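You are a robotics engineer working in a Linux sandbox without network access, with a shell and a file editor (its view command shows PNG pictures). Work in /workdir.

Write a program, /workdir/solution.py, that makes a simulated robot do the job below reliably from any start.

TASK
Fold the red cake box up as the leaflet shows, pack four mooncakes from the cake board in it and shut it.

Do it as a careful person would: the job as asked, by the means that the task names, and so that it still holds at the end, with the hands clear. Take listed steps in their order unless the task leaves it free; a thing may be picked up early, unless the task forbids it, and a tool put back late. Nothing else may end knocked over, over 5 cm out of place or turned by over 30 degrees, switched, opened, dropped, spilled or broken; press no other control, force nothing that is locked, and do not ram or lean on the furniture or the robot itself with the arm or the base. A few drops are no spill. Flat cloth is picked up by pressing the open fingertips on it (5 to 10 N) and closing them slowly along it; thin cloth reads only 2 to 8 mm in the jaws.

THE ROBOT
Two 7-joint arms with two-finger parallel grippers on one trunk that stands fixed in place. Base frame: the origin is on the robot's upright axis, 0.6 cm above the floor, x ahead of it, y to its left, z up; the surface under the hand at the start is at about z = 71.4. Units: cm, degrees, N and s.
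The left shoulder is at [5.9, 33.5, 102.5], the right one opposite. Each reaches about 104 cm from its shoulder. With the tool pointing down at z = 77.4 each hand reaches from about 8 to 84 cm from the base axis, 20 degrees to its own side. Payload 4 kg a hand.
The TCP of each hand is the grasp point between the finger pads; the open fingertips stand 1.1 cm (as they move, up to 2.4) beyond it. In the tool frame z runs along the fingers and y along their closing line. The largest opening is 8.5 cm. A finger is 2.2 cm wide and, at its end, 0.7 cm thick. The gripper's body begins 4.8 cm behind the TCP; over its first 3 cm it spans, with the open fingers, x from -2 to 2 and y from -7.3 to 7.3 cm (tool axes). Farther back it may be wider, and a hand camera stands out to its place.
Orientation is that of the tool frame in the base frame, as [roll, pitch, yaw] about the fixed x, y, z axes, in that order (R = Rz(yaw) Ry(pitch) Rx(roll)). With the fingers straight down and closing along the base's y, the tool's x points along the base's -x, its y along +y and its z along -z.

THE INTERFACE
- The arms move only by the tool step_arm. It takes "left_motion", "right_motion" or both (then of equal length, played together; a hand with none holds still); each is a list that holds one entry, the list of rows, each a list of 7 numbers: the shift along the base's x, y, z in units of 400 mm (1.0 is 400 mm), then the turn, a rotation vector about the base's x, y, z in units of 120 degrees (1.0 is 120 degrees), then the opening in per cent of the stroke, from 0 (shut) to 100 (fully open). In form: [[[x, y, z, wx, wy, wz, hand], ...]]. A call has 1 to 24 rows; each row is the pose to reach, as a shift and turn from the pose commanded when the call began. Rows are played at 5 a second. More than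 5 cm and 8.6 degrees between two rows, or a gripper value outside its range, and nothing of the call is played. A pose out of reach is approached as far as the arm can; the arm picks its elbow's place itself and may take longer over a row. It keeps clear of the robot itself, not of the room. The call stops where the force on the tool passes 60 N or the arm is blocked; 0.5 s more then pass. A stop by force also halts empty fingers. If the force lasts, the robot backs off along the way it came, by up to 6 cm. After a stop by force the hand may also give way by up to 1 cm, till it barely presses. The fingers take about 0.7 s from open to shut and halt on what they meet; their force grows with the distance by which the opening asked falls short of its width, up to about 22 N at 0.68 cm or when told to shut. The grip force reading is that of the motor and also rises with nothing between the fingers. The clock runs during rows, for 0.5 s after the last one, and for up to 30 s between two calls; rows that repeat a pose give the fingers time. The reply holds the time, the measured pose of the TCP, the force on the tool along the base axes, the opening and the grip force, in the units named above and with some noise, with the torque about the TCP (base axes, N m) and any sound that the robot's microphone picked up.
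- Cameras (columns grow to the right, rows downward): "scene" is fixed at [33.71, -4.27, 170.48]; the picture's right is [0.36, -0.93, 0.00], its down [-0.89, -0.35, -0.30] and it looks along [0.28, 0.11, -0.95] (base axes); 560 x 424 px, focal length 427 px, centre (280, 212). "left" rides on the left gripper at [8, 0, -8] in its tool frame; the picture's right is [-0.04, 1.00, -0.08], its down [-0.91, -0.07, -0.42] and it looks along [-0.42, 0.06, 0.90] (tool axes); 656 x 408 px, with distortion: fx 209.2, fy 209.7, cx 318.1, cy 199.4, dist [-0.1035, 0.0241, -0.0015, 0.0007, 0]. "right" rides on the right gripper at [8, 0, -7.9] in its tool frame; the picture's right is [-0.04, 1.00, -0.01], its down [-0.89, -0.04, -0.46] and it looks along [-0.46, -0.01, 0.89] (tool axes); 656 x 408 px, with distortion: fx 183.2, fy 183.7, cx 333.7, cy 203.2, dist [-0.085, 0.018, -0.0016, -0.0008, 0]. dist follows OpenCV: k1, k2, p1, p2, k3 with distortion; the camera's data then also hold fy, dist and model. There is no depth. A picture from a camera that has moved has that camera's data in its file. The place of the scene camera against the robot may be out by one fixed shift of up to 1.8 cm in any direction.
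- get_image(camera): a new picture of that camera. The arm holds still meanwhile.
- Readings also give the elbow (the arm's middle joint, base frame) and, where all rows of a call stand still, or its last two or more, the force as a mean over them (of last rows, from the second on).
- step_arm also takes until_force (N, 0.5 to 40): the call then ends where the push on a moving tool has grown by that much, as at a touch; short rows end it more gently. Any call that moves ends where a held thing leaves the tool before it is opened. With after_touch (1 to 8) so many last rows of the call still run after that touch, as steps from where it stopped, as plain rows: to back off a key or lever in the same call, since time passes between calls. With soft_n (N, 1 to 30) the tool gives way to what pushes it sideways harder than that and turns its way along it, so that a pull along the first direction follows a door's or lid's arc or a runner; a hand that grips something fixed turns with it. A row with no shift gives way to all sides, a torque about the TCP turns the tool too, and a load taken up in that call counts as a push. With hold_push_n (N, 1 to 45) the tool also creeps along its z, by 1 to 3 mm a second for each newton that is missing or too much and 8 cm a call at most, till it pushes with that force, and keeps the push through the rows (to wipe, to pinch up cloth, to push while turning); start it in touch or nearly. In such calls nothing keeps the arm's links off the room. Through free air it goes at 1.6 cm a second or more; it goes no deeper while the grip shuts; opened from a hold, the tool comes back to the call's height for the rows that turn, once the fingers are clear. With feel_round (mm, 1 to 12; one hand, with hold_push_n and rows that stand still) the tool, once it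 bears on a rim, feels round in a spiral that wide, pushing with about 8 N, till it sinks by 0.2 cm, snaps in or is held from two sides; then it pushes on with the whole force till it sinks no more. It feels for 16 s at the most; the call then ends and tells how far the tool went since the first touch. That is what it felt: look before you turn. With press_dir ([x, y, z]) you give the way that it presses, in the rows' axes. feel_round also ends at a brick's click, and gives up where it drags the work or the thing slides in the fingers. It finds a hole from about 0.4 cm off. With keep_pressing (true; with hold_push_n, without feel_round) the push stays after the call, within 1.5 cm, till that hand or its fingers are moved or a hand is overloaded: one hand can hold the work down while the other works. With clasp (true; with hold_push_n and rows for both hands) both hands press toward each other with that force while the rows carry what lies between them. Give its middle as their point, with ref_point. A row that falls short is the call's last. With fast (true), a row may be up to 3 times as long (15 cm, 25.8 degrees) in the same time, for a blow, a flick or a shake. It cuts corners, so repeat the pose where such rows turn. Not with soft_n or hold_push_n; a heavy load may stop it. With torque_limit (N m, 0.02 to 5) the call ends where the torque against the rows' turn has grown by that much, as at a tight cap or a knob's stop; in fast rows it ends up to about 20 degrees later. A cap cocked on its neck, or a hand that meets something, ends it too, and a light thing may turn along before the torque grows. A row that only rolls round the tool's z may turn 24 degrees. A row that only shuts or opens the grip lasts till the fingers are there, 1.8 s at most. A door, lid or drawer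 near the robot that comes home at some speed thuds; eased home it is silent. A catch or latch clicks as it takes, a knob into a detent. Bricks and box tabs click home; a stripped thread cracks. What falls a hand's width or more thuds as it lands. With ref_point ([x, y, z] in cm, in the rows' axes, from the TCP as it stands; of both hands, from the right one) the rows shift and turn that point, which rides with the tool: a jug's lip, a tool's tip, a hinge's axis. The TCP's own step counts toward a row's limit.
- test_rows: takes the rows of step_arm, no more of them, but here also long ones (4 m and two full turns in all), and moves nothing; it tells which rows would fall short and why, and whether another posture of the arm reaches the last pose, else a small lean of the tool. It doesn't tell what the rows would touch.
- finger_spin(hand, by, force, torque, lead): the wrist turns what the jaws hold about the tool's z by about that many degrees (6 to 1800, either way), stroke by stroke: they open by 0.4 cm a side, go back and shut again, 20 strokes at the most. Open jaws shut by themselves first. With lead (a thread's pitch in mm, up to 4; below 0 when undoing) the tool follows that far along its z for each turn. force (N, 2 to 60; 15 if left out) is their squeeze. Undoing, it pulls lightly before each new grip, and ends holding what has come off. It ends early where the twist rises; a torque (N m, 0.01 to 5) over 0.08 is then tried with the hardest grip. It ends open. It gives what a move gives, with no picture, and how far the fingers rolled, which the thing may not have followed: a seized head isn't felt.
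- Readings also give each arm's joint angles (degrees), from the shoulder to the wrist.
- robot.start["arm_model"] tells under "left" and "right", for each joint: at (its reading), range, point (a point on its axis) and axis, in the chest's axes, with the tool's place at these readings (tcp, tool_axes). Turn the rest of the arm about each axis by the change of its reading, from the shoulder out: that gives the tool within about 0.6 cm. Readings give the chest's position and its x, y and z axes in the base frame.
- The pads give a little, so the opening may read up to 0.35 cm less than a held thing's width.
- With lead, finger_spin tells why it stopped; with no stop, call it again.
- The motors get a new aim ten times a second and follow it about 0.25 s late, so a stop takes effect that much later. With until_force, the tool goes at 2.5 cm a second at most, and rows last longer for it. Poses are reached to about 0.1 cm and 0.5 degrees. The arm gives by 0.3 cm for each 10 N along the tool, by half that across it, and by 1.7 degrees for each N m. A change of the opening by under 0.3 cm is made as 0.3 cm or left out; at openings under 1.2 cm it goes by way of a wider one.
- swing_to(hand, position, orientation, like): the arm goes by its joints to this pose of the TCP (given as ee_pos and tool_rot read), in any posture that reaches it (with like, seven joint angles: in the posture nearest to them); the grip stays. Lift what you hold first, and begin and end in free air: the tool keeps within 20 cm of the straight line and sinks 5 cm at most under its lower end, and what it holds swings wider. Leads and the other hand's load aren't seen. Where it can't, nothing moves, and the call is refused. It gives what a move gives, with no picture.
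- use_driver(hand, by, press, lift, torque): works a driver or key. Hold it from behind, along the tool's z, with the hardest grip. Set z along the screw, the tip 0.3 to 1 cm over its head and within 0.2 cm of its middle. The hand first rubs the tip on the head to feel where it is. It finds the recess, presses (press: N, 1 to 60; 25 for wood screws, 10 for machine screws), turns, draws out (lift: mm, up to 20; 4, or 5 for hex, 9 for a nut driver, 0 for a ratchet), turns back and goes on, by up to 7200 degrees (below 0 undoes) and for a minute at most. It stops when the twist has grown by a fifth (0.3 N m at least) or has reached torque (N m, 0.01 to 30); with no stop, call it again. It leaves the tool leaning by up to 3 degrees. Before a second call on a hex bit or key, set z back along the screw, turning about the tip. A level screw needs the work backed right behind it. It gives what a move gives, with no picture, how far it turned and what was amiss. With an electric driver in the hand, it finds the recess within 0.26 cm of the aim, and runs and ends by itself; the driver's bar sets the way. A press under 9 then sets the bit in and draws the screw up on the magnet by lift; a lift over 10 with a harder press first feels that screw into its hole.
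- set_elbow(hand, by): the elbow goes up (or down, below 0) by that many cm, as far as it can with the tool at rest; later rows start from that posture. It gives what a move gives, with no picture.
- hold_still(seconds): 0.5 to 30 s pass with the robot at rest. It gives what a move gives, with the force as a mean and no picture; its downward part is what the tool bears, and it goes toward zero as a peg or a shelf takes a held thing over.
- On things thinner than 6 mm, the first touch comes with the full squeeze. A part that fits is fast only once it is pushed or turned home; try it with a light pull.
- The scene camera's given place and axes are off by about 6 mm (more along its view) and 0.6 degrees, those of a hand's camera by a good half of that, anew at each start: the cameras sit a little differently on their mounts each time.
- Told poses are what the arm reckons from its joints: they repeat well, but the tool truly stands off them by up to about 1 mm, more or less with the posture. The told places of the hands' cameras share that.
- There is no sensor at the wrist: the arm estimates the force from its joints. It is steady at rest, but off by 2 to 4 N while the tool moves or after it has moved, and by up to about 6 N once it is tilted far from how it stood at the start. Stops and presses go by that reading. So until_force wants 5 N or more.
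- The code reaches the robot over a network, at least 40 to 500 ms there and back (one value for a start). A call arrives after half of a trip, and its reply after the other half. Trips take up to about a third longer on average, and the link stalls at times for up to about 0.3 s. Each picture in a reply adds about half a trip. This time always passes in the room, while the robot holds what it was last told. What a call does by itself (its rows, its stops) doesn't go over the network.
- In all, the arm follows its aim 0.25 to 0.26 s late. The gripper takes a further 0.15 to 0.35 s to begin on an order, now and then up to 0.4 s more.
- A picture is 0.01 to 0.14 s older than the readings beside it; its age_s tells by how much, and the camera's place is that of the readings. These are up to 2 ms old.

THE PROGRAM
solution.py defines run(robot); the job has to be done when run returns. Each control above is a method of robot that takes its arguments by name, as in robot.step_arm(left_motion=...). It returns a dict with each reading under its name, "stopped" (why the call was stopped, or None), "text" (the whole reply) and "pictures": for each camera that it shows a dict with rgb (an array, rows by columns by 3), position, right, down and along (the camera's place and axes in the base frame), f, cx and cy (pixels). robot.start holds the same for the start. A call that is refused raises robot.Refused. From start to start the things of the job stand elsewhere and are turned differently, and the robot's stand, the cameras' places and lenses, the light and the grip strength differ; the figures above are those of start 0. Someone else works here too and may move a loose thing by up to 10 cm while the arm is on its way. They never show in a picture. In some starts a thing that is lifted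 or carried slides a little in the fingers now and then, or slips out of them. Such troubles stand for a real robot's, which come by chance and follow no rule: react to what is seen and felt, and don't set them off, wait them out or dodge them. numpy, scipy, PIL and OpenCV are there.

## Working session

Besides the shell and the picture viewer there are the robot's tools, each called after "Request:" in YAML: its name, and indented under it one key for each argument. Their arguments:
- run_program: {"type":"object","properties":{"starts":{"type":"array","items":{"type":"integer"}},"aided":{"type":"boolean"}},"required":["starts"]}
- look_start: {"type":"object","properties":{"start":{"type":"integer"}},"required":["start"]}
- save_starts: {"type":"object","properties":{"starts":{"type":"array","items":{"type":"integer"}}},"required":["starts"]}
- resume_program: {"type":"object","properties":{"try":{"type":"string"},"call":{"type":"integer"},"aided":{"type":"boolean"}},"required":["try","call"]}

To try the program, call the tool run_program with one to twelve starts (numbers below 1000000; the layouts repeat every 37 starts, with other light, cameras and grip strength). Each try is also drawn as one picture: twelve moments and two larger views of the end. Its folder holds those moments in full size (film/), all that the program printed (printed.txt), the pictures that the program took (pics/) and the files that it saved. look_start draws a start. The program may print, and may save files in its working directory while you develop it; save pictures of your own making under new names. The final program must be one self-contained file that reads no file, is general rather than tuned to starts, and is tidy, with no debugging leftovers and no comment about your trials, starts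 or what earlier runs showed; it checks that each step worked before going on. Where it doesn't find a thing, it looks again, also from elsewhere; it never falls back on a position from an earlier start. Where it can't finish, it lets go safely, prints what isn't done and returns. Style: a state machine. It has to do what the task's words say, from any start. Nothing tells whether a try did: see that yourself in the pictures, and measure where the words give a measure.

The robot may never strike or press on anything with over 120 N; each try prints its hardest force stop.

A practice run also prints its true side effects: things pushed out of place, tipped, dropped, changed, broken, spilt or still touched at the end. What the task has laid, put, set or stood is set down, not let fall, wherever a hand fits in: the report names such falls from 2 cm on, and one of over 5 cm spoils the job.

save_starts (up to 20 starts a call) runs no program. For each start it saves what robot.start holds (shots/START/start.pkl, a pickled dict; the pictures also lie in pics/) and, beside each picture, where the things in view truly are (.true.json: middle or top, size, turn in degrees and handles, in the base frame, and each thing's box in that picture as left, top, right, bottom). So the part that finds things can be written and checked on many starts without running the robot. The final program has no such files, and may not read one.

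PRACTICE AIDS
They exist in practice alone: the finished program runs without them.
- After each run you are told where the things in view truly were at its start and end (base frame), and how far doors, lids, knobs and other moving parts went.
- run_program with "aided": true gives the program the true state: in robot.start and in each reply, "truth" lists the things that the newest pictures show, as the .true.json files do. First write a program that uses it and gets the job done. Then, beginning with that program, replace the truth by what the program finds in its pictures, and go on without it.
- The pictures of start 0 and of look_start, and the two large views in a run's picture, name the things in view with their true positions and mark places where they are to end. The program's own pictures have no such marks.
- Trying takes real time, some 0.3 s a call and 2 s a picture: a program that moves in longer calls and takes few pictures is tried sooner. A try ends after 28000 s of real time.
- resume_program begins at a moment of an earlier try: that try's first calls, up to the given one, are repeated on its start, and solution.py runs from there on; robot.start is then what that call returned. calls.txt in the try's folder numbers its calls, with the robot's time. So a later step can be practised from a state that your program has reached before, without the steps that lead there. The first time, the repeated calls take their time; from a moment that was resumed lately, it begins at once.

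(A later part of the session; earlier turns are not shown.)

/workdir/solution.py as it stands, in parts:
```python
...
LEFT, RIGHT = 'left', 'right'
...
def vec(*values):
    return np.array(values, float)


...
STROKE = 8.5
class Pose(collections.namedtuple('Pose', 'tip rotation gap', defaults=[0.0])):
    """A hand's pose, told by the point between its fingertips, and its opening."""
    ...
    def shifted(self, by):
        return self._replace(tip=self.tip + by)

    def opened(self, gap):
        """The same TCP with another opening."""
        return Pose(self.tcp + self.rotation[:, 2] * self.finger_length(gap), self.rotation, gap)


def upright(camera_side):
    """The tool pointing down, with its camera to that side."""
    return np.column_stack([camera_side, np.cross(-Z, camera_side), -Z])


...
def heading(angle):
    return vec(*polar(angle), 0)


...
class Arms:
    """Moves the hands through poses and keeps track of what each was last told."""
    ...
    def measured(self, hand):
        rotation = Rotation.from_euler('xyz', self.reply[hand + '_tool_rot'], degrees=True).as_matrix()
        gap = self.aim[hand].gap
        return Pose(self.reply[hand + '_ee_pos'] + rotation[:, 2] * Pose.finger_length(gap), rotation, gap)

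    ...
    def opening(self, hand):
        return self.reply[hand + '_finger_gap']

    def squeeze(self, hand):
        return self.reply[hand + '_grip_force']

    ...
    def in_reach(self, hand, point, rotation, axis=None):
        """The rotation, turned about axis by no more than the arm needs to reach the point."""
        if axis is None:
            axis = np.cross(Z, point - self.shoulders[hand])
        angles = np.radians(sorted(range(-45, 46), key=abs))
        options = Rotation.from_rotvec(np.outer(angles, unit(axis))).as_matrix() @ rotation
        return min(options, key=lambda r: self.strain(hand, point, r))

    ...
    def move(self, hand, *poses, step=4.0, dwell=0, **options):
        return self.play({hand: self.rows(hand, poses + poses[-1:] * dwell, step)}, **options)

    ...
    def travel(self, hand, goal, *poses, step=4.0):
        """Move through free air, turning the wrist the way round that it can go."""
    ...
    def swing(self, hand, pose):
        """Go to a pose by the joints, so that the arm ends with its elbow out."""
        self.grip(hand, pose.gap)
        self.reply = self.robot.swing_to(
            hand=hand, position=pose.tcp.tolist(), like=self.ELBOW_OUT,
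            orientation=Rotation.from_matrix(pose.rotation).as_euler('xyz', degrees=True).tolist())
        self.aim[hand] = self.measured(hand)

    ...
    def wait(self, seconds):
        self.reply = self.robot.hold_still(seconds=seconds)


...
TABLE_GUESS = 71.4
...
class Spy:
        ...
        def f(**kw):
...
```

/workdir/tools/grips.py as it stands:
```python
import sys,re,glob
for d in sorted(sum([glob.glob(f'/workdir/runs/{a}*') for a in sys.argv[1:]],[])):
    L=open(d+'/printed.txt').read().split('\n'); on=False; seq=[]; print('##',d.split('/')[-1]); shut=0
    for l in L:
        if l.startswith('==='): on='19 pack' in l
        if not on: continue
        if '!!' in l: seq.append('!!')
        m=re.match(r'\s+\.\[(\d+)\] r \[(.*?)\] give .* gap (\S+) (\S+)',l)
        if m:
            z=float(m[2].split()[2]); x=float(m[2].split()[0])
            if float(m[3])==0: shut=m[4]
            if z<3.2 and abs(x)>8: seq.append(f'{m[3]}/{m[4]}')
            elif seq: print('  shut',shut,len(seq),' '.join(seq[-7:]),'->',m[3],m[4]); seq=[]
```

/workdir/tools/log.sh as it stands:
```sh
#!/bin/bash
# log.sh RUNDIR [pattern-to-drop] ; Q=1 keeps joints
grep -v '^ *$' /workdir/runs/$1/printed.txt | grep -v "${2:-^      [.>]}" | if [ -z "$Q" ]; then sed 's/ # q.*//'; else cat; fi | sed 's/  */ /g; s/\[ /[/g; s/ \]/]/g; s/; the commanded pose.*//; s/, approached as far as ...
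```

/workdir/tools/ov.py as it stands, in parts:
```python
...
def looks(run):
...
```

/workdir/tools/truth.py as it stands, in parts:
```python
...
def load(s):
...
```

```bash
cd /workdir && python3 tools/grips.py 071_start5/ 071_start43 071_start58 071_start50 071_start52 2>&1 | cut -c1-150; python3 - <<'EOF'
import pickle,glob
for r in sorted(glob.glob('/workdir/runs/071_*')+glob.glob('/workdir/runs/062_*')):
    L=[l for l in pickle.load(open(r+'/looks.pkl','rb')) if l.get('cakes')]
    if L: print(r[14:],[ (q['size'][0],q['size'][2]) for q in L[1]['cakes']][:2], end=' ; ')
print(); print(L[1]['cakes'][0])
EOF
```

```text
## 071_start43
  shut 60.8 13 4.88/0.1 4.92/0.0 4.85/0.2 4.72/0.6 4.69/2.2 4.65/1.5 4.59/2.6 -> 4.55 2.0
  shut 60.7 13 4.92/0.1 4.85/0.8 4.85/0.4 4.72/0.6 4.69/1.4 4.59/1.7 4.49/3.3 -> 4.49 3.9
  shut 60.7 25 4.32/0.1 4.19/0.0 4.19/0.2 4.12/0.4 4.03/0.7 3.96/1.7 3.83/3.4 -> 3.83 3.9
  shut 60.6 12 4.95/0.1 4.95/0.0 4.88/0.0 4.85/0.0 4.75/0.9 4.69/0.8 4.52/2.7 -> 4.52 2.3
Traceback (most recent call last):
  File "/workdir/tools/grips.py", line 3, in <module>
    L=open(d+'/printed.txt').read().split('\n'); on=False; seq=[]; print('##',d.split('/')[-1]); shut=0
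      ~~~~^^^^^^^^^^^^^^^^^^
NotADirectoryError: [Errno 20] Not a directory: '/workdir/runs/071_start5/calls.txt/printed.txt'
062_start0 [(5.2, 2.6), (5.2, 2.6)] ; 062_start10 [(5.4, 2.4), (5.4, 2.4)] ; 062_start2 [(5.4, 2.7), (5.4, 2.7)] ; 062_start25 [(4.6, 2.5), (4.6, 2.5)] ; 062_start29 [(4.9, 2.6), (4.9, 2.6)] ; 062_start3 [(4.9, 2.4), (4.9, 2.4)] ; 062_start35 [(5.0, 2.7), (5.0, 2.7)] ; 062_start4 [(5.1, 2.6), (5.1, 2.6)] ; 062_start7 [(4.9, 2.6), (4.9, 2.6)] ; 071_start43 [(4.9, 2.4), (4.9, 2.4)] ; 071_start45 [(5.3, 2.4), (5.3, 2.4)] ; 071_start5 [(4.8, 2.5), (4.8, 2.5)] ; 071_start50 [(5.1, 2.4), (5.1, 2.4)] ; 071_start51 [(4.8, 2.6), (4.8, 2.6)] ; 071_start52 [(4.8, 2.6), (4.8, 2.6)] ; 071_start54 [(5.0, 2.8), (5.0, 2.8)] ; 071_start55 [(4.9, 2.6), (4.9, 2.6)] ; 071_start57 [(5.2, 2.8), (5.2, 2.8)] ; 071_start58 [(4.8, 2.6), (4.8, 2.6)] ; 071_start59 [(5.3, 2.5), (5.3, 2.5)] ; 
{'name': 'mooncake', 'centre': [59.0, -12.9, 75.0], 'size': [5.3, 5.3, 2.5], 'yaw': -167.0, 'tilt': 0, 'foot_top_z': [73.8, 76.3]}
```

```bash
cd /workdir && python3 tools/grips.py 071_start5 2>&1 | cut -c1-150; W=200 tools/log.sh 071_start58 zzz | sed -n '/\[315\] cakes/,/\[332\] cakes/p' | cut -c1-130
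```

```text
## 071_start5
  shut 32.9 12 4.88/0.0 4.8/0.2 4.8/0.1 4.76/1.2 4.72/2.2 !! 4.68/3.6 -> 4.68 3.5
  shut 35.0 17 !! 4.72/0.2 4.56/0.5 4.49/1.8 !! 4.39/1.7 4.39/2.5 -> 4.39 1.7
  shut 34.7 14 4.76/1.4 4.8/1.0 !! 4.72/1.9 !! 4.6/1.5 4.6/2.8 -> 4.6 3.0
  shut 33.6 13 4.97/0.1 4.88/0.2 4.84/0.1 4.8/0.3 4.8/0.7 4.32/21.6 !! -> 4.76 0.0
  shut 34.2 14 4.84/0.0 4.72/0.0 4.64/0.1 4.64/0.1 4.56/1.6 4.56/1.9 4.52/2.6 -> 4.52 2.6
## 071_start50
  shut 53.4 11 5.24/0.0 5.24/0.1 5.17/0.1 5.17/0.1 5.08/0.1 5.0/0.7 4.96/3.6 -> 4.96 2.5
  shut 49.9 14 5.12/0.1 5.12/0.1 5.0/0.1 4.96/0.8 4.96/0.5 !! 4.89/3.1 -> 4.89 3.4
  shut 49.1 29 4.12/0.0 4.12/0.0 4.05/0.1 3.92/0.0 3.88/0.0 3.84/0.0 4.63/0.0 -> 4.63 0.0
  shut 53.7 12 5.28/0.2 5.17/0.0 5.17/0.0 5.08/0.0 5.0/1.1 4.96/1.1 4.91/2.4 -> 4.91 3.0
  shut 53.2 13 5.19/0.1 5.08/0.1 5.08/0.1 5.0/1.2 5.04/1.3 !! 5.0/3.0 -> 5.0 3.2
## 071_start51
  shut 31.0 12 5.01/0.2 4.93/0.0 4.93/0.1 4.84/0.7 4.84/0.3 4.79/1.4 4.73/3.8 -> 4.73 3.8
  shut 30.8 15 4.87/0.2 4.79/0.7 4.76/1.8 4.76/2.2 !! 4.68/1.2 4.65/2.5 -> 4.65 2.2
  shut 30.8 1 !! -> 4.59 2.0
  shut 33.6 9 5.04/0.0 5.01/0.1 4.93/0.1 4.87/0.1 4.76/0.2 4.73/1.7 4.68/2.4 -> 4.68 2.4
  shut 33.3 12 5.07/0.1 4.96/0.0 4.87/0.0 4.87/0.0 4.79/1.1 4.76/2.0 4.76/3.2 -> 4.79 0.1
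  shut 33.3 1 !! -> 4.65 0.0
  shut 29.7 12 5.04/0.1 4.96/0.0 4.87/0.2 4.87/0.0 4.79/0.4 4.79/1.6 4.76/3.0 -> 4.76 2.6
  shut 32.7 12 4.96/0.0 4.96/0.0 4.87/0.0 4.87/0.2 4.76/0.1 4.73/1.6 4.68/3.0 -> 4.68 2.7
  shut 32.7 1 !! -> 4.68 2.6
## 071_start52
  shut 74.8 11 5.07/0.1 4.97/0.1 4.99/0.0 4.84/0.3 4.84/0.6 4.81/1.8 4.76/4.2 -> 4.76 4.3
  shut 75.7 13 4.91/0.1 4.89/0.1 4.81/0.7 4.84/0.4 !! 4.81/2.1 4.73/5.7 -> 4.73 5.4
  shut 75.4 11 4.99/0.2 4.99/0.0 4.97/0.0 4.84/0.7 4.81/1.3 4.81/1.8 4.76/5.1 -> 4.73 4.7
  shut 66.9 11 5.04/0.0 4.97/0.1 4.97/0.1 4.89/0.1 4.89/0.1 4.76/2.2 4.76/3.6 -> 4.76 3.5
## 071_start54
  shut 42.5 12 5.2/0.0 5.08/0.0 5.12/0.1 5.04/0.0 4.96/0.6 4.96/0.6 4.88/2.5 -> 4.88 2.3
  shut 44.0 13 5.08/0.1 5.12/0.0 5.04/0.0 4.96/0.0 4.88/1.1 4.88/0.9 4.84/4.1 -> 4.84 3.7
  shut 44.0 1 !! -> 4.8 3.4
  shut 41.6 12 5.2/0.0 5.12/0.1 5.08/0.1 5.0/0.0 5.0/0.1 4.92/1.7 4.88/3.0 -> 4.88 2.6
  shut 43.6 13 5.16/0.1 5.08/0.0 5.0/0.1 4.92/0.0 4.92/0.3 4.88/2.0 4.84/2.8 -> 4.84 3.4
## 071_start55
  shut 16.6 17 4.8/0.0 4.8/0.5 4.72/0.8 4.72/1.7 !! 5.12/2.1 4.6/3.9 -> 4.6 3.5
  shut 14.4 14 5.04/0.0 4.92/0.1 4.84/0.0 4.84/0.3 4.76/1.0 4.72/1.5 4.72/2.3 -> 4.67 2.3
  shut 17.0 16 4.88/0.0 4.8/0.2 4.76/0.7 4.72/1.2 4.72/1.3 4.67/2.1 4.6/3.9 -> 4.6 4.7
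  shut 17.0 1 !! -> 4.52 0.1
  shut 15.2 16 4.64/0.1 4.52/0.3 4.52/0.5 4.48/1.2 4.44/1.6 4.4/2.0 4.36/2.7 -> 4.36 2.5
  shut 16.8 17 4.84/0.6 !! 4.72/0.9 4.72/0.5 4.64/1.2 4.6/1.8 4.6/2.3 -> 4.6 2.2
## 071_start56
## 071_start57
  shut 61.9 13 5.43/0.0 5.37/0.0 5.28/0.0 5.19/0.4 5.19/0.5 5.17/1.8 5.08/4.1 -> 5.08 4.5
  shut 61.8 13 5.43/0.0 5.32/0.1 5.32/0.1 5.19/0.3 5.24/0.6 5.17/1.7 5.13/3.6 -> 5.13 3.4
  shut 58.1 13 5.37/0.0 5.39/0.0 5.28/0.1 5.24/0.0 5.17/0.2 5.17/0.5 5.08/2.5 -> 5.08 2.1
  shut 58.0 12 5.48/0.1 5.39/0.1 5.32/0.1 5.24/0.6 5.24/0.1 5.17/1.9 5.04/7.3 -> 5.04 7.3
## 071_start58
  shut 68.5 3 6.29/2.2 6.29/3.7 5.36/2.5 -> 5.32 0.2
  shut 68.5 10 4.88/0.2 4.88/0.1 4.81/0.1 4.77/0.3 4.67/1.0 4.6/1.4 4.52/2.9 -> 4.48 2.6
  shut 64.9 26 4.31/0.1 4.24/0.0 4.2/0.4 4.08/0.6 4.08/1.0 4.01/1.5 3.91/2.8 -> 3.91 2.7
  shut 68.5 31 3.95/1.0 !! 3.95/0.2 3.84/0.1 3.84/0.2 3.76/0.0 4.56/0.0 -> 4.56 0.1
  shut 62.1 29 3.76/0.0 3.72/0.1 3.69/0.0 3.51/0.0 3.55/0.0 3.48/0.0 4.28/0.0 -> 4.24 0.1
  shut 49.0 29 3.76/0.2 3.69/0.0 3.59/0.1 3.51/0.0 3.51/0.1 3.48/0.3 4.28/0.0 -> 4.28 0.1
  shut 62.7 29 3.72/0.1 3.65/0.2 3.65/0.5 3.51/0.0 3.51/0.8 3.51/0.4 4.28/0.0 -> 4.28 0.1
  shut 68.8 29 3.72/0.2 3.69/0.1 3.59/0.0 3.59/0.1 3.48/0.0 3.48/0.0 4.28/0.1 -> 4.28 0.0
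## 071_start59
  shut 69.0 1 6.05/1.0 -> 6.05 2.4
  shut 64.2 1 !! -> 8.51 0.8
  shut 64.2 2 !! !! -> 8.51 1.8
  shut 65.1 1 !! -> 8.57 1.1
  shut 65.1 2 !! !! -> 8.57 1.6
 [315] cakes 4/4 [0. -0.1 -0.2] dD-0.4 [-0. -0. -0.2] dD-0.4 [0.1 -0.2 -0.2] dD-0.6 [-0.1 -0.3 -0.2] dD-0.5 IN
 .[316] r [27.4 -4.6 6.9] give [0.05 -0.13 -0.12] gap 6.23 0.1
 .[317] r [27.4 -4.4 2.6] give [0.04 0.06 0.36] gap 6.29 2.2
 .[318] r [27.4 -4.4 2.3] give [0.08 0.09 0.08] gap 6.29 3.7
 .[319] r [27.4 -4.4 2.1] give [0.03 0.07 0.06] gap 5.36 2.5
 .[320] r [27.3 -4.6 5.2] give [-0.01 -0.09 -0.42] gap 5.32 0.2
 .[321] r [13. 3.4 5.1] give [-0.01 -0.1 -0.47] gap 5.32 0.0
 [322] look l [52.2 6.6 -90.] err [0.14 0.15] -0.4 ag [0.83 0.83] 
 .[323] r [-3.2 3.3 4.6] give [0.01 -0.14 -0.48] gap 5.32 0.0
 [324] look l [52.2 6.6 -90.] err [0.13 0.16] -0.2 ag [0.79 0.79] 
 .[325] r [-3.3 3.3 0.5] give [-0.05 -0.13 -0.47] gap 5.32 0.0
 .[326] r [-3.2 3.3 0.6] give [-0. -0.14 -0.43] gap 6.12 0.1
 .[327] r [-3.2 3.4 8.6] give [-0.03 -0.09 -0.41] gap 6.12 0.1
=== 19 pack the cakes (after call 327)
 .[328] l [-30. -6.3 25.9] give [0.02 -0.03 -0.07] gap 0.0 68.5
 [329] look l [52.2 6.6 -90.] err [0.12 0.1] -0.2 ag [0.82 0.82] 
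 .[330] r [4. -0.1 16.6] give [-0.04 -0.11 -0.41] gap 0.0 69.0
 .[331] r [4.1 -0. 17.] give [0.07 -0.01 -0.02] gap 0.0 69.1
 [332] cakes 0/4 IN
```

```bash
cd /workdir && W=200 tools/log.sh 071_start43 zzz | grep -E "\[(40[4-9]|41[0-1])\]" | cut -c1-130; grep -E "^ *(40[5-9]|410) " runs/071_start43/calls.txt | cut -c1-330; echo;  W=200 tools/log.sh 071_start5 zzz | grep -B4 -A5 "4.32 21.6" | cut -c1-130; echo; W=200 tools/log.sh 071_start58 zzz | grep -E "\[(37[3-9]|380|41[8-9]|42[0-4])\]" | cut -c1-130
```

```text
 .[404] r [35.7 4.9 2.] give [-0.02 0.02 0.04] gap 4.88 0.9
 .[405] r [35.7 4.8 2.] give [-0.02 0.01 0.04] gap 4.79 0.8
 .[406] r [35.7 4.9 2.] give [-0.02 0.02 0.06] gap 4.72 0.5
 .[407] r [35.7 4.8 2.] give [-0.01 -0.01 0.09] gap 4.65 1.4
 [408] !! stopped in row 4 (right hand): the held thing left the tool
 .[409] r [35.7 4.8 1.9] give [0.02 -0.02 -0.03] gap 4.65 0.1
 .[410] r [35.7 4.8 1.9] give [0.02 -0.02 -0.04] gap 4.52 0.0
 .[411] r [35.7 4.8 1.9] give [0.02 -0.02 -0.04] gap 4.39 0.1
405 747.6 s step_arm
406 749.6 s step_arm
407 751.5 s step_arm
408 754.1 s step_arm
409 754.8 s step_arm
410 756.8 s step_arm

 .[510] r [26.2 25.1 2.] give [-0.01 0.02 -0.07] gap 4.88 0.2
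 .[511] r [26.2 25.1 1.9] give [-0.01 0.02 -0.07] gap 4.84 0.1
 .[512] r [26.2 25.1 1.9] give [-0.01 0.02 -0.06] gap 4.8 0.3
 .[513] r [26.2 25.1 1.9] give [-0.01 0.02 -0.06] gap 4.8 0.7
 .[514] r [26.2 25.1 2.] give [-0.02 -0.01 0.04] gap 4.32 21.6
 [515] !! stopped in row 2 (right hand): the held thing left the tool
 .[515] r [26.2 25.1 3.4] give [0. 0. 0.] gap 4.76 0.0
Setback at "pack the cakes": it slipped out of the fingers
 .[516] r [26.2 25. 3.5] give [0.01 -0. -0.01] gap 5.56 0.0
 .[517] r [26.5 22.1 16.1] give [-0.02 -0.03 -0.] gap 5.56 0.0

 .[373] r [28.4 5.2 2.] give [0.03 -0.01 0.02] gap 4.88 0.4
 .[374] r [28.4 5.2 2.] give [0.03 -0.01 0.02] gap 4.85 0.3
 .[375] r [28.4 5.2 2.] give [0.03 -0.01 0.02] gap 4.85 0.1
 .[376] r [28.4 5.2 2.] give [0.03 -0.01 0.04] gap 4.71 0.6
 [377] !! stopped in row 4 (right hand): the held thing left the tool
 .[378] r [28.4 5.2 1.9] give [0.02 -0.02 -0.02] gap 4.77 0.1
 .[379] r [28.4 5.2 1.9] give [0.03 -0.01 -0.] gap 4.6 0.1
 .[380] r [28.4 5.2 1.9] give [0.03 -0.01 -0.] gap 4.52 0.0
 .[418] r [34.6 7.5 2.] give [-0.04 -0.07 0.01] gap 4.77 0.0
 .[419] r [34.6 7.5 2.] give [-0.04 -0.07 0.02] gap 4.67 1.4
 .[420] r [34.6 7.5 2.] give [-0.04 -0.07 0.02] gap 4.67 0.6
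 [421] !! stopped in row 4 (right hand): the held thing left the tool
 .[422] r [34.6 7.6 1.9] give [-0.05 -0.03 -0.05] gap 4.6 0.2
 .[423] r [34.6 7.6 1.9] give [0.01 -0. -0.06] gap 4.52 0.0
 .[424] r [34.6 7.6 1.9] give [-0. -0. -0.06] gap 4.41 0.0
```

```bash
cd /workdir && cat > /tmp/exp.py <<'EOF'

def run(robot):
    arms = Arms(robot); rng = np.random.default_rng(1)
    arms.swing(LEFT, Pose(vec(48, 36, TABLE_GUESS + 32), upright(-X)))
    arms.swing(RIGHT, Pose(vec(55, -20, TABLE_GUESS + 32), upright(-X)))
    t = robot.get_image(camera='right')['truth']
    if isinstance(t, dict): t = t.get('things', t)
    cakes = [q for q in t if q['name'] == 'mooncake']
    def call(*gaps):
        t0 = arms.reply['time_s']
        arms.reply = r = robot.step_arm(right_motion=[[[0, 0, 0, 0, 0, 0, g / STROKE * 100] for g in gaps]])
        arms.aim[RIGHT] = arms.aim[RIGHT].opened(gaps[-1])
        if r['stopped']: arms.aim[RIGHT] = arms.measured(RIGHT)
        return '%.2f>%.2f/%.1f(%.1f%s)' % (gaps[-1], arms.opening(RIGHT), arms.squeeze(RIGHT), r['time_s'] - t0, ' !' + re.search(r'row (\d+)', r['stopped'])[1] if r['stopped'] else '')
    n = 0
    for q in cakes:
        foot = vec(*q['centre'][:2], q['foot_top_z'][0]); D = q['size'][0]
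        def pose(az, up=0, gap=D + 1.2):
            rot = arms.in_reach(RIGHT, foot + 9 * Z, upright(heading(az)))
            return Pose(foot + (1.2 + up) * Z + 0.5 * rot[:, 2], rot, D).opened(gap)
        arms.travel(RIGHT, pose(45, 9), pose(45), step=2)
        print('cake', q['centre'], D)
        while n < 44:
            n += 1
            arms.move(RIGHT, pose(45 + rng.uniform(-15, 15)).shifted(vec(*rng.uniform(-.1, .1, 2), 0)))
            log = []; bad = True
            for gap in np.arange(D + 0.25 + rng.uniform(0, .06), D - 0.55, -0.06):
                if n % 2: log.append(call(gap + 0.5, gap, gap, gap))
                else:
                    a = call(gap + 0.5); log.append(('[' + a + ']' if '!' in a else '') + call(gap, gap))
                if arms.squeeze(RIGHT) > 2.2: bad = arms.squeeze(RIGHT) > 9; break
            print('A' if n % 2 else 'B', 'CRUSH' if bad else 'ok', *log)
            call(D + 1.2, D + 1.2)
            if bad: break
        arms.move(RIGHT, pose(45, 9), step=2)
        if n >= 44: break
    print(' ' * 3000)
EOF
cat src/p[0-7]_*.py /tmp/exp.py > solution.py
```

```text
(no output)
```

Request:
run_program:
  starts: [43,58,52]
  aided: true

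```text
start 43: the program ran to its end; ended at 869 s after 597 calls; force stops 0; side effects: mooncake broken; mooncake broken; mooncake broken; mooncake broken; picture: runs/072_start43/film.png
truly, at the start (base frame, cm): red cake box middle [41.6, 7.5, 73.0], turned -85.0 degrees; mooncake middle [47.8, -14.3, 75.3], turned -154.0 degrees; red cake box inside top [41.7, 7.5, 73.2], turned -85.0 degrees; mooncake middle [45.4, -22.1, 75.3], turned 77.0 degrees; mooncake middle [54.1, -25.5, 75.3], turned -159.0 degrees; mooncake middle [56.1, -18.9, 75.3], turned -130.0 degrees; cake board middle [51.4, -20.3, 73.5], turned -97.0 degrees; red cake box left back ear middle [51.0, 18.1, 73.0], turned to 0.0 degrees (shut 90.0, open 0.0); red cake box back wall middle [51.9, 8.4, 73.0], turned to -0.0 degrees (shut 90.0, open 0.0); red cake box left lid wing middle [61.2, 18.0, 73.0], turned to 0.0 degrees (shut 90.0, open 0.0); red cake box left side middle [40.8, 17.3, 73.0], turned to 0.0 degrees (shut 90.0, open 0.0); red cake box lid middle [61.6, 9.2, 73.0], turned to 0.0 degrees (shut 90.0, open 0.0); red cake box right back ear middle [52.6, -1.4, 73.0], turned to 0.0 degrees (shut 90.0, open 0.0); red cake box right lid wing middle [62.7, 0.4, 73.0], turned to 0.0 degrees (shut 90.0, open 0.0); red cake box lid flap middle [70.9, 10.0, 73.0], turned to 0.0 degrees (shut 90.0, open 0.0); red cake box right side middle [42.4, -2.3, 73.0], turned to 0.0 degrees (shut 90.0, open 0.0)
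truly, at the end (base frame, cm): red cake box middle [41.6, 7.5, 73.0], turned -85.0 degrees; mooncake middle [47.8, -14.2, 75.3], turned -152.0 degrees; red cake box inside top [41.7, 7.5, 73.2], turned -85.0 degrees; mooncake middle [45.5, -22.2, 75.3], turned 76.0 degrees; mooncake middle [54.2, -25.4, 75.3], turned -158.0 degrees; mooncake middle [56.1, -18.8, 75.3], turned -131.0 degrees; cake board middle [51.4, -20.3, 73.5], turned -97.0 degrees; red cake box right back ear middle [52.6, -1.4, 73.0], turned to 0.0 degrees (shut 90.0, open 0.0); red cake box right lid wing middle [62.7, 0.4, 73.0], turned to 0.0 degrees (shut 90.0, open 0.0); red cake box right side middle [42.4, -2.3, 73.0], turned to 0.0 degrees (shut 90.0, open 0.0); red cake box back wall middle [51.9, 8.4, 73.0], turned to -0.0 degrees (shut 90.0, open 0.0); red cake box lid middle [61.6, 9.2, 73.0], turned to 0.0 degrees (shut 90.0, open 0.0); red cake box right front ear middle [31.9, -3.1, 73.0], turned to -0.0 degrees (shut 90.0, open 0.0); red cake box lid flap middle [70.9, 10.0, 73.0], turned to 0.0 degrees (shut 90.0, open 0.0); cake box leaflet middle [89.9, -7.2, 86.1], turned -96.0 degrees; red cake box left back ear middle [51.0, 18.1, 73.0], turned to 0.0 degrees (shut 90.0, open 0.0)
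truly, parts that move: red cake box left back ear turns from 90 (shut) to 0 (open) degrees: 0 at the start, 0 to 0 on the way, 0 at the end; red cake box back wall turns from 90 (shut) to 0 (open) degrees: -0 at the start, -0 to -0 on the way, -0 at the end; red cake box left lid wing turns from 90 (shut) to 0 (open) degrees: 0 at the start, 0 to 0 on the way, 0 at the end; red cake box left side turns from 90 (shut) to 0 (open) degrees: 0 at the start, 0 to 0 on the way, 0 at the end; red cake box lid turns from 90 (shut) to 0 (open) degrees: 0 at the start, 0 to 0 on the way, 0 at the end; red cake box right back ear turns from 90 (shut) to 0 (open) degrees: 0 at the start, 0 to 0 on the way, 0 at the end; red cake box right lid wing turns from 90 (shut) to 0 (open) degrees: 0 at the start, 0 to 0 on the way, 0 at the end; red cake box lid flap turns from 90 (shut) to 0 (open) degrees: 0 at the start, 0 to 0 on the way, 0 at the end

start 58: the program ran to its end; ended at 251 s after 143 calls; force stops 0; side effects: mooncake broken; mooncake broken; mooncake broken; mooncake broken; picture: runs/072_start58/film.png
truly, at the start (base frame, cm): red cake box middle [53.5, 0.3, 71.7], turned -69.0 degrees; mooncake middle [49.8, -31.0, 74.1], turned 31.0 degrees; red cake box inside top [53.7, 0.4, 71.8], turned -69.0 degrees; mooncake middle [47.7, -20.6, 74.1], turned 11.0 degrees; mooncake middle [59.9, -28.0, 74.1], turned -124.0 degrees; mooncake middle [57.5, -21.7, 74.1], turned -175.0 degrees; red cake box front wall middle [43.9, -3.4, 71.7], turned to -0.0 degrees (shut 90.0, open 0.0); red cake box left front ear middle [40.2, 5.7, 71.7], turned to -0.0 degrees (shut 90.0, open 0.0); red cake box left side middle [50.0, 9.5, 71.7], turned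 to 0.0 degrees (shut 90.0, open 0.0); red cake box wall top middle [41.5, -4.3, 71.7], turned to -0.0 degrees (shut 90.0, open 0.0); red cake box inner wall middle [39.3, -5.2, 71.7], turned to 0.0 degrees (shut 90.0, open 0.0); red cake box right front ear middle [47.2, -12.6, 71.7], turned to -0.0 degrees (shut 90.0, open 0.0); red cake box right side middle [57.0, -8.8, 71.7], turned to 0.0 degrees (shut 90.0, open 0.0); red cake box left back ear middle [59.6, 13.1, 71.7], turned to 0.0 degrees (shut 90.0, open 0.0); red cake box back wall middle [63.1, 4.0, 71.7], turned to -0.0 degrees (shut 90.0, open 0.0); red cake box right back ear middle [66.6, -5.1, 71.7], turned to 0.0 degrees (shut 90.0, open 0.0)
truly, at the end (base frame, cm): red cake box middle [53.5, 0.3, 71.7], turned -69.0 degrees; mooncake middle [50.0, -31.1, 74.1], turned 32.0 degrees; red cake box inside top [53.7, 0.4, 71.8], turned -69.0 degrees; mooncake middle [47.7, -20.5, 74.1], turned 12.0 degrees; mooncake middle [60.0, -28.1, 74.1], turned -126.0 degrees; mooncake middle [57.5, -21.7, 74.1], turned -176.0 degrees; cake board middle [54.2, -24.4, 72.1], turned -88.0 degrees; red cake box right side middle [57.0, -8.8, 71.7], turned to 0.0 degrees (shut 90.0, open 0.0); red cake box right front ear middle [47.2, -12.6, 71.7], turned to -0.0 degrees (shut 90.0, open 0.0); red cake box right back ear middle [66.6, -5.1, 71.7], turned to 0.0 degrees (shut 90.0, open 0.0); red cake box front wall middle [43.9, -3.4, 71.7], turned to -0.0 degrees (shut 90.0, open 0.0); red cake box wall top middle [41.5, -4.3, 71.7], turned to -0.0 degrees (shut 90.0, open 0.0); red cake box inner wall middle [39.3, -5.2, 71.7], turned to 0.0 degrees (shut 90.0, open 0.0); red cake box back wall middle [63.1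, 4.0, 71.7], turned to -0.0 degrees (shut 90.0, open 0.0); red cake box right lid wing middle [75.7, -0.6, 71.7], turned to 0.0 degrees (shut 90.0, open 0.0); red cake box left side middle [50.0, 9.5, 71.7], turned to 0.0 degrees (shut 90.0, open 0.0)
truly, parts that move: red cake box front wall turns from 90 (shut) to 0 (open) degrees: -0 at the start, -0 to -0 on the way, -0 at the end; red cake box left front ear turns from 90 (shut) to 0 (open) degrees: -0 at the start, -0 to -0 on the way, -0 at the end; red cake box left side turns from 90 (shut) to 0 (open) degrees: 0 at the start, 0 to 0 on the way, 0 at the end; red cake box wall top turns from 90 (shut) to 0 (open) degrees: -0 at the start, -0 to -0 on the way, -0 at the end; red cake box inner wall turns from 90 (shut) to 0 (open) degrees: 0 at the start, 0 to 0 on the way, 0 at the end; red cake box right front ear turns from 90 (shut) to 0 (open) degrees: -0 at the start, -0 to -0 on the way, -0 at the end; red cake box right side turns from 90 (shut) to 0 (open) degrees: 0 at the start, 0 to 0 on the way, 0 at the end; red cake box left back ear turns from 90 (shut) to 0 (open) degrees: 0 at the start, 0 to 0 on the way, 0 at the end

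start 52: the program ran to its end; ended at 305 s after 208 calls; force stops 0; side effects: none; picture: runs/072_start52/film.png
truly, at the start (base frame, cm): red cake box middle [53.7, 18.7, 72.9], turned -61.0 degrees; mooncake middle [58.8, -10.7, 75.1], turned 23.0 degrees; red cake box inside top [53.8, 18.7, 73.0], turned -61.0 degrees; mooncake middle [54.5, -16.5, 75.1], turned -153.0 degrees; mooncake middle [60.1, -19.4, 75.1], turned 116.0 degrees; mooncake middle [67.5, -9.9, 75.1], turned -42.0 degrees; red cake box front wall middle [44.7, 13.6, 72.9], turned to -0.0 degrees (shut 90.0, open 0.0); red cake box left side middle [48.9, 27.2, 72.9], turned to 0.0 degrees (shut 90.0, open 0.0); cake board middle [61.0, -14.1, 73.3], turned -120.0 degrees; red cake box wall top middle [42.5, 12.4, 72.9], turned to 0.0 degrees (shut 90.0, open 0.0); red cake box right side middle [58.5, 10.1, 72.9], turned to 0.0 degrees (shut 90.0, open 0.0); red cake box left front ear middle [39.7, 22.1, 72.9], turned to -0.0 degrees (shut 90.0, open 0.0); red cake box back wall middle [62.7, 23.7, 72.9], turned to -0.0 degrees (shut 90.0, open 0.0); red cake box inner wall middle [40.4, 11.2, 72.9], turned to 0.0 degrees (shut 90.0, open 0.0); red cake box right front ear middle [49.3, 5.0, 72.9], turned to -0.0 degrees (shut 90.0, open 0.0); red cake box left back ear middle [57.9, 32.2, 72.9], turned to 0.0 degrees (shut 90.0, open 0.0)
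truly, at the end (base frame, cm): red cake box middle [53.7, 18.7, 72.9], turned -61.0 degrees; mooncake middle [58.9, -10.8, 75.1], turned 23.0 degrees; red cake box inside top [53.8, 18.7, 73.0], turned -61.0 degrees; mooncake middle [53.9, -16.5, 75.1], turned -157.0 degrees; mooncake middle [60.3, -19.2, 75.1], turned 114.0 degrees; mooncake middle [67.5, -10.0, 75.1], turned -43.0 degrees; cake board middle [60.9, -14.1, 73.3], turned -120.0 degrees; red cake box right side middle [58.5, 10.1, 72.9], turned to 0.0 degrees (shut 90.0, open 0.0); red cake box right front ear middle [49.3, 5.0, 72.9], turned to -0.0 degrees (shut 90.0, open 0.0); red cake box right back ear middle [67.4, 15.1, 72.9], turned to 0.0 degrees (shut 90.0, open 0.0); red cake box left side middle [48.9, 27.2, 72.9], turned to 0.0 degrees (shut 90.0, open 0.0); red cake box right lid wing middle [75.8, 20.9, 72.9], turned to 0.0 degrees (shut 90.0, open 0.0); red cake box left back ear middle [57.9, 32.2, 72.9], turned to 0.0 degrees (shut 90.0, open 0.0); red cake box front wall middle [44.7, 13.6, 72.9], turned to -0.0 degrees (shut 90.0, open 0.0); red cake box wall top middle [42.5, 12.4, 72.9], turned to 0.0 degrees (shut 90.0, open 0.0); red cake box back wall middle [62.7, 23.7, 72.9], turned to -0.0 degrees (shut 90.0, open 0.0)
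truly, parts that move: red cake box front wall turns from 90 (shut) to 0 (open) degrees: -0 at the start, -0 to -0 on the way, -0 at the end; red cake box left side turns from 90 (shut) to 0 (open) degrees: 0 at the start, 0 to 0 on the way, 0 at the end; red cake box wall top turns from 90 (shut) to 0 (open) degrees: 0 at the start, 0 to 0 on the way, 0 at the end; red cake box right side turns from 90 (shut) to 0 (open) degrees: 0 at the start, 0 to 0 on the way, 0 at the end; red cake box left front ear turns from 90 (shut) to 0 (open) degrees: -0 at the start, -0 to -0 on the way, -0 at the end; red cake box back wall turns from 90 (shut) to 0 (open) degrees: -0 at the start, -0 to -0 on the way, -0 at the end; red cake box inner wall turns from 90 (shut) to 0 (open) degrees: 0 at the start, 0 to 0 on the way, 0 at the end; red cake box right front ear turns from 90 (shut) to 0 (open) degrees: -0 at the start, -0 to -0 on the way, -0 at the end
```

```bash
cd /workdir; for r in runs/072_*; do echo "## $r"; awk '{print $1,$2}' $r/printed.txt | grep -v cake | sort | uniq -c | tr '\n' ';'; echo; grep CRUSH $r/printed.txt | cut -c1-300; done; grep "^[AB] ok" runs/072_start43/printed.txt | head -4
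```

```text
## runs/072_start43
      1  ;      2 A CRUSH;     13 A ok;      2 B CRUSH;     12 B ok;
A CRUSH 5.18>5.15/0.0(1.8) 5.12>5.15/0.1(2.1) 5.06>5.08/0.0(2.0) 5.00>5.02/0.0(1.8) 4.94>4.92/0.1(1.9) 4.88>4.92/0.0(2.2) 4.82>4.79/0.1(1.7) 4.76>4.85/0.3(2.2) 4.70>4.69/1.2(1.9) 4.64>4.69/0.0(2.1 !4) 4.58>4.65/0.1(1.4) 4.52>4.55/0.0(2.0) 4.46>4.46/0.0(2.1) 4.40>4.46/0.1(2.2)
B CRUSH 5.18>5.15/0.1(1.3) 5.12>5.15/0.0(1.1) 5.06>5.05/0.1(1.1) 5.00>5.05/0.1(1.4) 4.94>4.95/0.1(1.2) 4.88>4.85/0.1(1.4) 4.82>4.85/0.0(1.2) 4.76>4.75/0.6(1.2) 4.70>4.75/1.1(1.2) 4.64>4.75/0.0(1.8 !2) 4.58>4.55/0.1(1.2) 4.52>4.55/0.0(1.2) 4.46>4.49/0.1(1.4) 4.40>4.36/0.1(1.2)
B CRUSH 5.19>5.15/0.1(1.3) 5.13>5.15/0.0(1.3) 5.07>5.05/0.0(1.3) 5.01>5.05/0.0(1.1) 4.95>4.95/0.0(1.1) 4.89>4.85/0.2(1.1) 4.83>4.85/0.1(1.7) 4.77>4.75/0.0(1.3) 4.71>4.79/0.4(1.5) 4.65>4.65/0.0(1.7 !2) 4.59>4.65/0.1(1.1) 4.53>4.55/0.0(1.1) 4.47>4.46/0.1(1.4) 4.41>4.46/0.0(1.2)
A CRUSH 5.16>5.15/0.0(1.8) 5.10>5.08/0.1(2.1) 5.04>5.08/0.0(2.2) 4.98>5.02/0.1(1.7) 4.92>4.95/0.0(2.2) 4.86>4.85/0.0(1.8) 4.80>4.85/0.0(2.2) 4.74>4.75/0.0(1.9) 4.68>4.69/0.7(2.0) 4.62>4.72/0.9(2.1) 4.56>4.55/0.1(2.0 !4) 4.50>4.49/0.0(2.1) 4.44>4.39/0.1(2.0) 4.38>4.39/0.0(2.1)
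## runs/072_start52
      1  ;      2 A CRUSH;      5 A ok;      2 B CRUSH;      5 B ok;
A CRUSH 5.11>5.12/0.0(1.8) 5.05>5.07/0.0(1.7) 4.99>4.99/0.0(2.2) 4.93>4.99/0.0(2.0) 4.87>4.84/0.0(1.9) 4.81>4.89/0.0(2.0) 4.75>4.81/1.8(1.8) 4.69>4.68/9.7(2.2)
A CRUSH 5.07>5.12/0.1(2.0) 5.01>4.99/0.0(2.2) 4.95>4.91/0.1(2.2) 4.89>4.89/0.0(2.0) 4.83>4.81/1.1(1.8) 4.77>4.84/0.3(2.1) 4.71>4.68/9.9(1.6)
B CRUSH 5.10>5.12/0.1(1.1) 5.04>5.04/0.1(1.3) 4.98>5.04/0.2(1.4) 4.92>4.91/0.1(1.4) 4.86>4.84/0.0(1.4) 4.80>4.84/0.0(1.2) 4.74>4.76/1.8(1.4) 4.68>4.76/1.4(1.6) 4.62>4.60/10.5(1.1)
B CRUSH 5.05>5.07/0.2(1.4) 4.99>4.97/0.1(1.4) 4.93>4.97/0.0(1.4) 4.87>4.89/0.0(1.4) 4.81>4.76/0.1(1.3) 4.75>4.76/0.1(1.4) 4.69>4.73/1.7(1.4) 4.63>4.73/1.8(1.4) 4.57>4.55/12.0(1.2)
## runs/072_start58
      1  ;      4 A CRUSH;      3 B ok;
A CRUSH 5.11>5.07/0.1(1.6) 5.05>5.07/0.1(2.2) 4.99>4.96/0.0(2.0) 4.93>4.92/0.1(2.1) 4.87>4.92/0.5(2.0) 4.81>4.81/0.0(2.5) 4.75>4.71/0.9(2.0) 4.69>4.77/0.2(1.8) 4.63>4.64/1.2(1.8) 4.57>4.60/0.1(2.3 !4) 4.51>4.52/0.2(2.1) 4.45>4.48/0.1(2.2) 4.39>4.41/0.1(2.0) 4.33>4.28/0.1(2.0) 4.27>4.31/0.5(2.2)
A CRUSH 5.08>5.07/0.0(1.6) 5.02>5.00/0.4(2.1) 4.96>5.00/0.0(2.2) 4.90>4.92/0.1(2.0) 4.84>4.85/0.0(1.8) 4.78>4.81/0.2(1.9) 4.72>4.77/0.4(1.8) 4.66>4.67/1.1(2.2) 4.60>4.64/0.5(2.3 !4) 4.54>4.56/0.1(2.2) 4.48>4.48/0.3(2.1) 4.42>4.48/0.0(2.0) 4.36>4.35/0.1(2.0) 4.30>4.35/0.0(2.2)
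A CRUSH 5.07>5.07/0.1(1.6) 5.01>4.96/0.1(2.2) 4.95>4.96/0.1(2.2) 4.89>4.88/0.1(2.0) 4.83>4.81/0.4(1.9) 4.77>4.81/0.6(2.0) 4.71>4.71/0.7(2.0) 4.65>4.71/0.1(2.3 !4) 4.59>4.56/0.1(2.0) 4.53>4.56/0.1(1.8) 4.47>4.45/0.1(1.8) 4.41>4.45/0.1(2.2) 4.35>4.35/0.0(1.8) 4.29>4.28/0.0(2.1)
A CRUSH 5.07>5.11/0.1(2.0) 5.01>5.00/0.1(1.9) 4.95>5.00/0.0(2.2) 4.89>4.92/0.0(2.0) 4.83>4.81/0.1(2.0) 4.77>4.81/0.0(2.2) 4.71>4.71/0.7(2.1) 4.65>4.64/1.1(2.0) 4.59>4.64/0.1(2.3 !4) 4.53>4.56/0.0(2.0) 4.47>4.48/0.1(2.0) 4.41>4.41/0.1(2.2) 4.35>4.35/0.0(2.0) 4.29>4.28/0.0(2.2)
A ok 5.21>5.21/0.0(1.5) 5.15>5.21/0.1(2.2) 5.09>5.08/0.1(2.1) 5.03>5.02/0.0(2.0) 4.97>5.02/0.1(2.1) 4.91>4.88/0.0(1.8) 4.85>4.88/0.0(1.9) 4.79>4.79/0.5(2.2) 4.73>4.79/0.9(2.1) 4.67>4.69/1.4(1.6) 4.61>4.59/1.6(2.1) 4.55>4.49/3.5(2.2)
B ok 5.17>5.25/0.0(1.1) 5.11>5.12/0.0(1.4) 5.05>5.05/0.0(1.4) 4.99>5.05/0.1(1.4) 4.93>4.92/0.1(1.2) 4.87>4.92/0.1(1.2) 4.81>4.85/0.1(1.6) 4.75>4.75/0.9(1.2) 4.69>4.75/0.6(1.3) 4.63>4.69/1.0(1.3) 4.57>4.59/0.7(1.3) 4.51>4.52/1.8(1.3) 4.45>4.39/3.9(1.3)
A ok 5.17>5.21/0.2(1.6) 5.11>5.08/0.1(1.9) 5.05>5.08/0.0(2.2) 4.99>5.02/0.0(2.1) 4.93>4.92/0.0(2.0) 4.87>4.92/0.0(1.9) 4.81>4.85/0.0(1.8) 4.75>4.75/0.7(2.1) 4.69>4.69/0.5(2.0) 4.63>4.65/1.4(2.1) 4.57>4.49/3.5(2.2)
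B ok 5.21>5.25/0.1(1.4) 5.15>5.12/0.1(1.6) 5.09>5.12/0.1(1.3) 5.03>5.05/0.1(1.1) 4.97>5.05/0.1(1.3) 4.91>4.92/0.0(1.3) 4.85>4.85/0.0(1.3) 4.79>4.85/0.0(1.1) 4.73>4.75/1.1(1.3) 4.67>4.69/1.4(1.1) 4.61>4.52/1.9(1.1) 4.55>4.52/2.5(1.1)
```

```bash
cd /workdir && python3 - <<'EOF'
import re
for s in (43,58,52):
    print('##',s)
    for l in open(f'runs/072_start{s}/printed.txt'):
        if l[:2] not in('A ','B '): 
            if l.strip(): print('cake')
            continue
        e=re.findall(r'(\d\.\d\d)>(\d\.\d\d)/(\S+?)\((\S+?)( !\d)?\)',l)
        k=next((i for i,x in enumerate(e) if x[4] and 'CRUSH' in l),len(e)-1)
        print(l[:3],' '.join('%s%+d/%s%s'%(a[2:],round((float(m)-float(a))*100),f,'!' if x else '') for a,m,f,t,x in e[max(0,k-4):k+1]))
EOF
```

```text
## 43
cake
A o 79+0/0.5 73+6/0.9 67+2/1.4 61-2/1.6 55-6/3.5
B o 69+6/0.6 63+6/1.0 57+2/0.7 51+1/1.8 45-6/3.9
A C 88+4/0.0 82-3/0.1 76+9/0.3 70-1/1.2 64+5/0.0!
cake
B C 88-3/0.1 82+3/0.0 76-1/0.6 70+5/1.1 64+11/0.0!
cake
A o 81+4/0.0 75+0/0.7 69+0/0.5 63+2/1.4 57-8/3.5
B o 79+6/0.0 73+2/1.1 67+2/1.4 61-9/1.9 55-3/2.5
A o 87-2/0.1 81+4/0.0 75+0/0.9 69+6/0.9 63-11/3.0
B o 74+5/0.1 68+4/1.0 62+3/0.3 56-1/1.4 50-11/3.4
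A o 85+3/0.1 79+6/0.6 73+2/1.2 67+2/1.3 61-9/2.5
B o 79+0/0.0 73+6/0.0 67+5/0.8 61+4/1.3 55-9/3.1
A o 81-2/0.1 75+4/0.1 69+0/1.2 63+2/1.2 57-5/2.9
B o 78-3/0.0 72+3/0.0 66+3/0.2 60-1/0.0 54-8/2.9
A o 72+0/0.6 66+6/0.8 60+5/0.4 54+1/1.0 48-9/4.0
B o 67+2/0.8 61-12/1.9 55+4/0.9 49+3/1.7 43+3/3.2
A o 82+3/0.0 76-1/0.6 70+5/0.5 64+1/0.5 58-9/3.1
B o 71+4/0.4 65+4/1.0 59+0/1.3 53+2/1.6 47-1/3.2
A o 77+2/0.0 71+4/0.6 65+0/0.9 59+0/1.2 53+2/2.6
B o 82-3/0.0 76+3/0.1 70+2/0.7 64+1/1.2 58-9/2.3
A o 67+8/0.4 61+8/0.9 55+0/1.3! 49+3/2.1 43+3/2.4
B o 84+1/0.1 78+7/0.1 72+3/0.8 66+3/0.6 60-8/2.8
A o 74+5/1.0 68+1/0.7 62+3/1.1 56+3/1.5 50-4/4.0
B o 74-2/0.9 68+7/1.1 62+3/0.1 56-1/1.2 50-11/4.0
A o 74+5/0.4 68+1/1.0 62+7/0.9 56+3/1.5 50+5/2.6
B o 76-4/0.3 70+5/1.0 64+5/0.8 58+1/1.4 52-6/3.9
A o 77-2/0.0 71+4/0.2 65+4/0.8 59+0/0.7 53-14/3.4
B C 89-4/0.2 83+2/0.1 77-2/0.0 71+8/0.4 65+0/0.0!
cake
A o 80-1/0.2 74+5/0.5 68+4/1.3 62+3/1.8 56-7/4.0
B o 67+8/1.2 61+8/1.2 55+4/1.2 49+3/1.7 43-4/3.9
A C 80+5/0.0 74+1/0.0 68+1/0.7 62+10/0.9 56-1/0.1!
## 58
cake
A C 81+0/0.0 75-4/0.9 69+8/0.2 63+1/1.2 57+3/0.1!
cake
B o 77+8/0.0 71+0/0.5 65-1/0.6 59-7/2.2 53-5/2.5
A C 84+1/0.0 78+3/0.2 72+5/0.4 66+1/1.1 60+4/0.5!
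cake
B o 78-1/0.5 72+9/0.9 66+1/0.7 60+0/1.0 54-6/3.6
A C 89-1/0.1 83-2/0.4 77+4/0.6 71+0/0.7 65+6/0.1!
cake
B o 87+1/0.0 81+7/0.1 75+2/0.5 69-2/1.0 63-11/2.9
A C 83-2/0.1 77+4/0.0 71+0/0.7 65-1/1.1 59+5/0.1!
## 52
cake
A C 93+6/0.0 87-3/0.0 81+8/0.0 75+6/1.8 69-1/9.7
cake
B o 95+4/0.5 89+0/0.1 83+6/0.1 77+4/0.4 71+2/2.4
A o 90+7/0.1 84+0/0.1 78+3/1.5 72+9/1.0 66+7/6.0
B o 90+1/0.2 84+0/0.4 78+6/0.1 72+4/1.6 66+2/3.6
A o 89+2/0.1 83-2/0.1 77-1/1.6 71+5/1.0 65+8/2.7
B o 93-2/0.0 87+4/0.3 81+0/0.9 75+6/0.4 69+7/2.9
A o 89+8/0.1 83-2/0.0 77-1/0.0 71+5/1.1 65+3/3.8
B o 94+3/0.1 88+1/0.2 82+7/0.1 76+5/0.3 70+3/2.4
A o 93-2/0.0 87+2/0.0 81+0/1.5 75+6/1.8 69+7/3.3
B o 93+4/0.0 87-3/0.1 81+3/0.0 75+6/1.8 69+7/3.5
A C 95-4/0.1 89+0/0.0 83-2/1.1 77+7/0.3 71-3/9.9
cake
B C 86-2/0.0 80+4/0.0 74+2/1.8 68+8/1.4 62-2/10.5
cake
A o 86+3/0.0 80+4/0.1 74+2/1.9 68+5/1.7 62+11/3.2
B C 81-5/0.1 75+1/0.1 69+4/1.7 63+10/1.8 57-2/12.0
```

```bash
cd /workdir && python3 - <<'EOF'
s=open('/tmp/exp.py').read()
i=s.index("        while n < 44:")
s=s[:i]+'''        n += 1; hard = abs(cakes[0]['centre'][2] - 75.1) < 0.15
        T = D - 0.08
        gaps = np.arange(T - (0.2 if hard else 0.4), T + 0.15, 0.02) if n <= 3 else np.arange(T - 0.24, T - 0.9, -0.03)
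        for gap in gaps:
            a = call(D + 0.6, gap, gap, gap); f = []
            for _ in range(2): arms.wait(0.5); f.append('%.2f/%.1f' % (arms.opening(RIGHT), arms.squeeze(RIGHT)))
            print(a, *f)
            if arms.squeeze(RIGHT) < 0.3 and gap < T - 0.15: break
        call(D + 1.2, D + 1.2)
        arms.move(RIGHT, pose(45, 9), step=2)
    print(' ' * 3000)
'''
open('/tmp/exp2.py','w').write(s)
EOF
cat src/p[0-7]_*.py /tmp/exp2.py > solution.py; cat > tools/jumps.py <<'EOF'
import re,sys,glob,numpy as np
for d in sorted(glob.glob(f'/workdir/runs/{sys.argv[1]}_*')):
    print('\n##',d[14:],end='')
    for l in open(d+'/printed.txt'):
        if l.startswith('cake'): print('\n',l.split()[-1],end=': ')
        m=re.match(r'(\d\.\d\d)>',l)
        if m:
            e=np.array(re.findall(r'(\d\.\d\d)/(\d+\.\d)',l),float); a=float(m[1])
            print('%s%+d/%.1f%s%s'%(m[1][2:],round((e[:,0].mean()-a)*100),e[:,1].mean(),'!' if '!' in l else '','~' if np.ptp(e[:,1])>1.5 else ''),end=' ')
EOF
```

```text
(no output)
```

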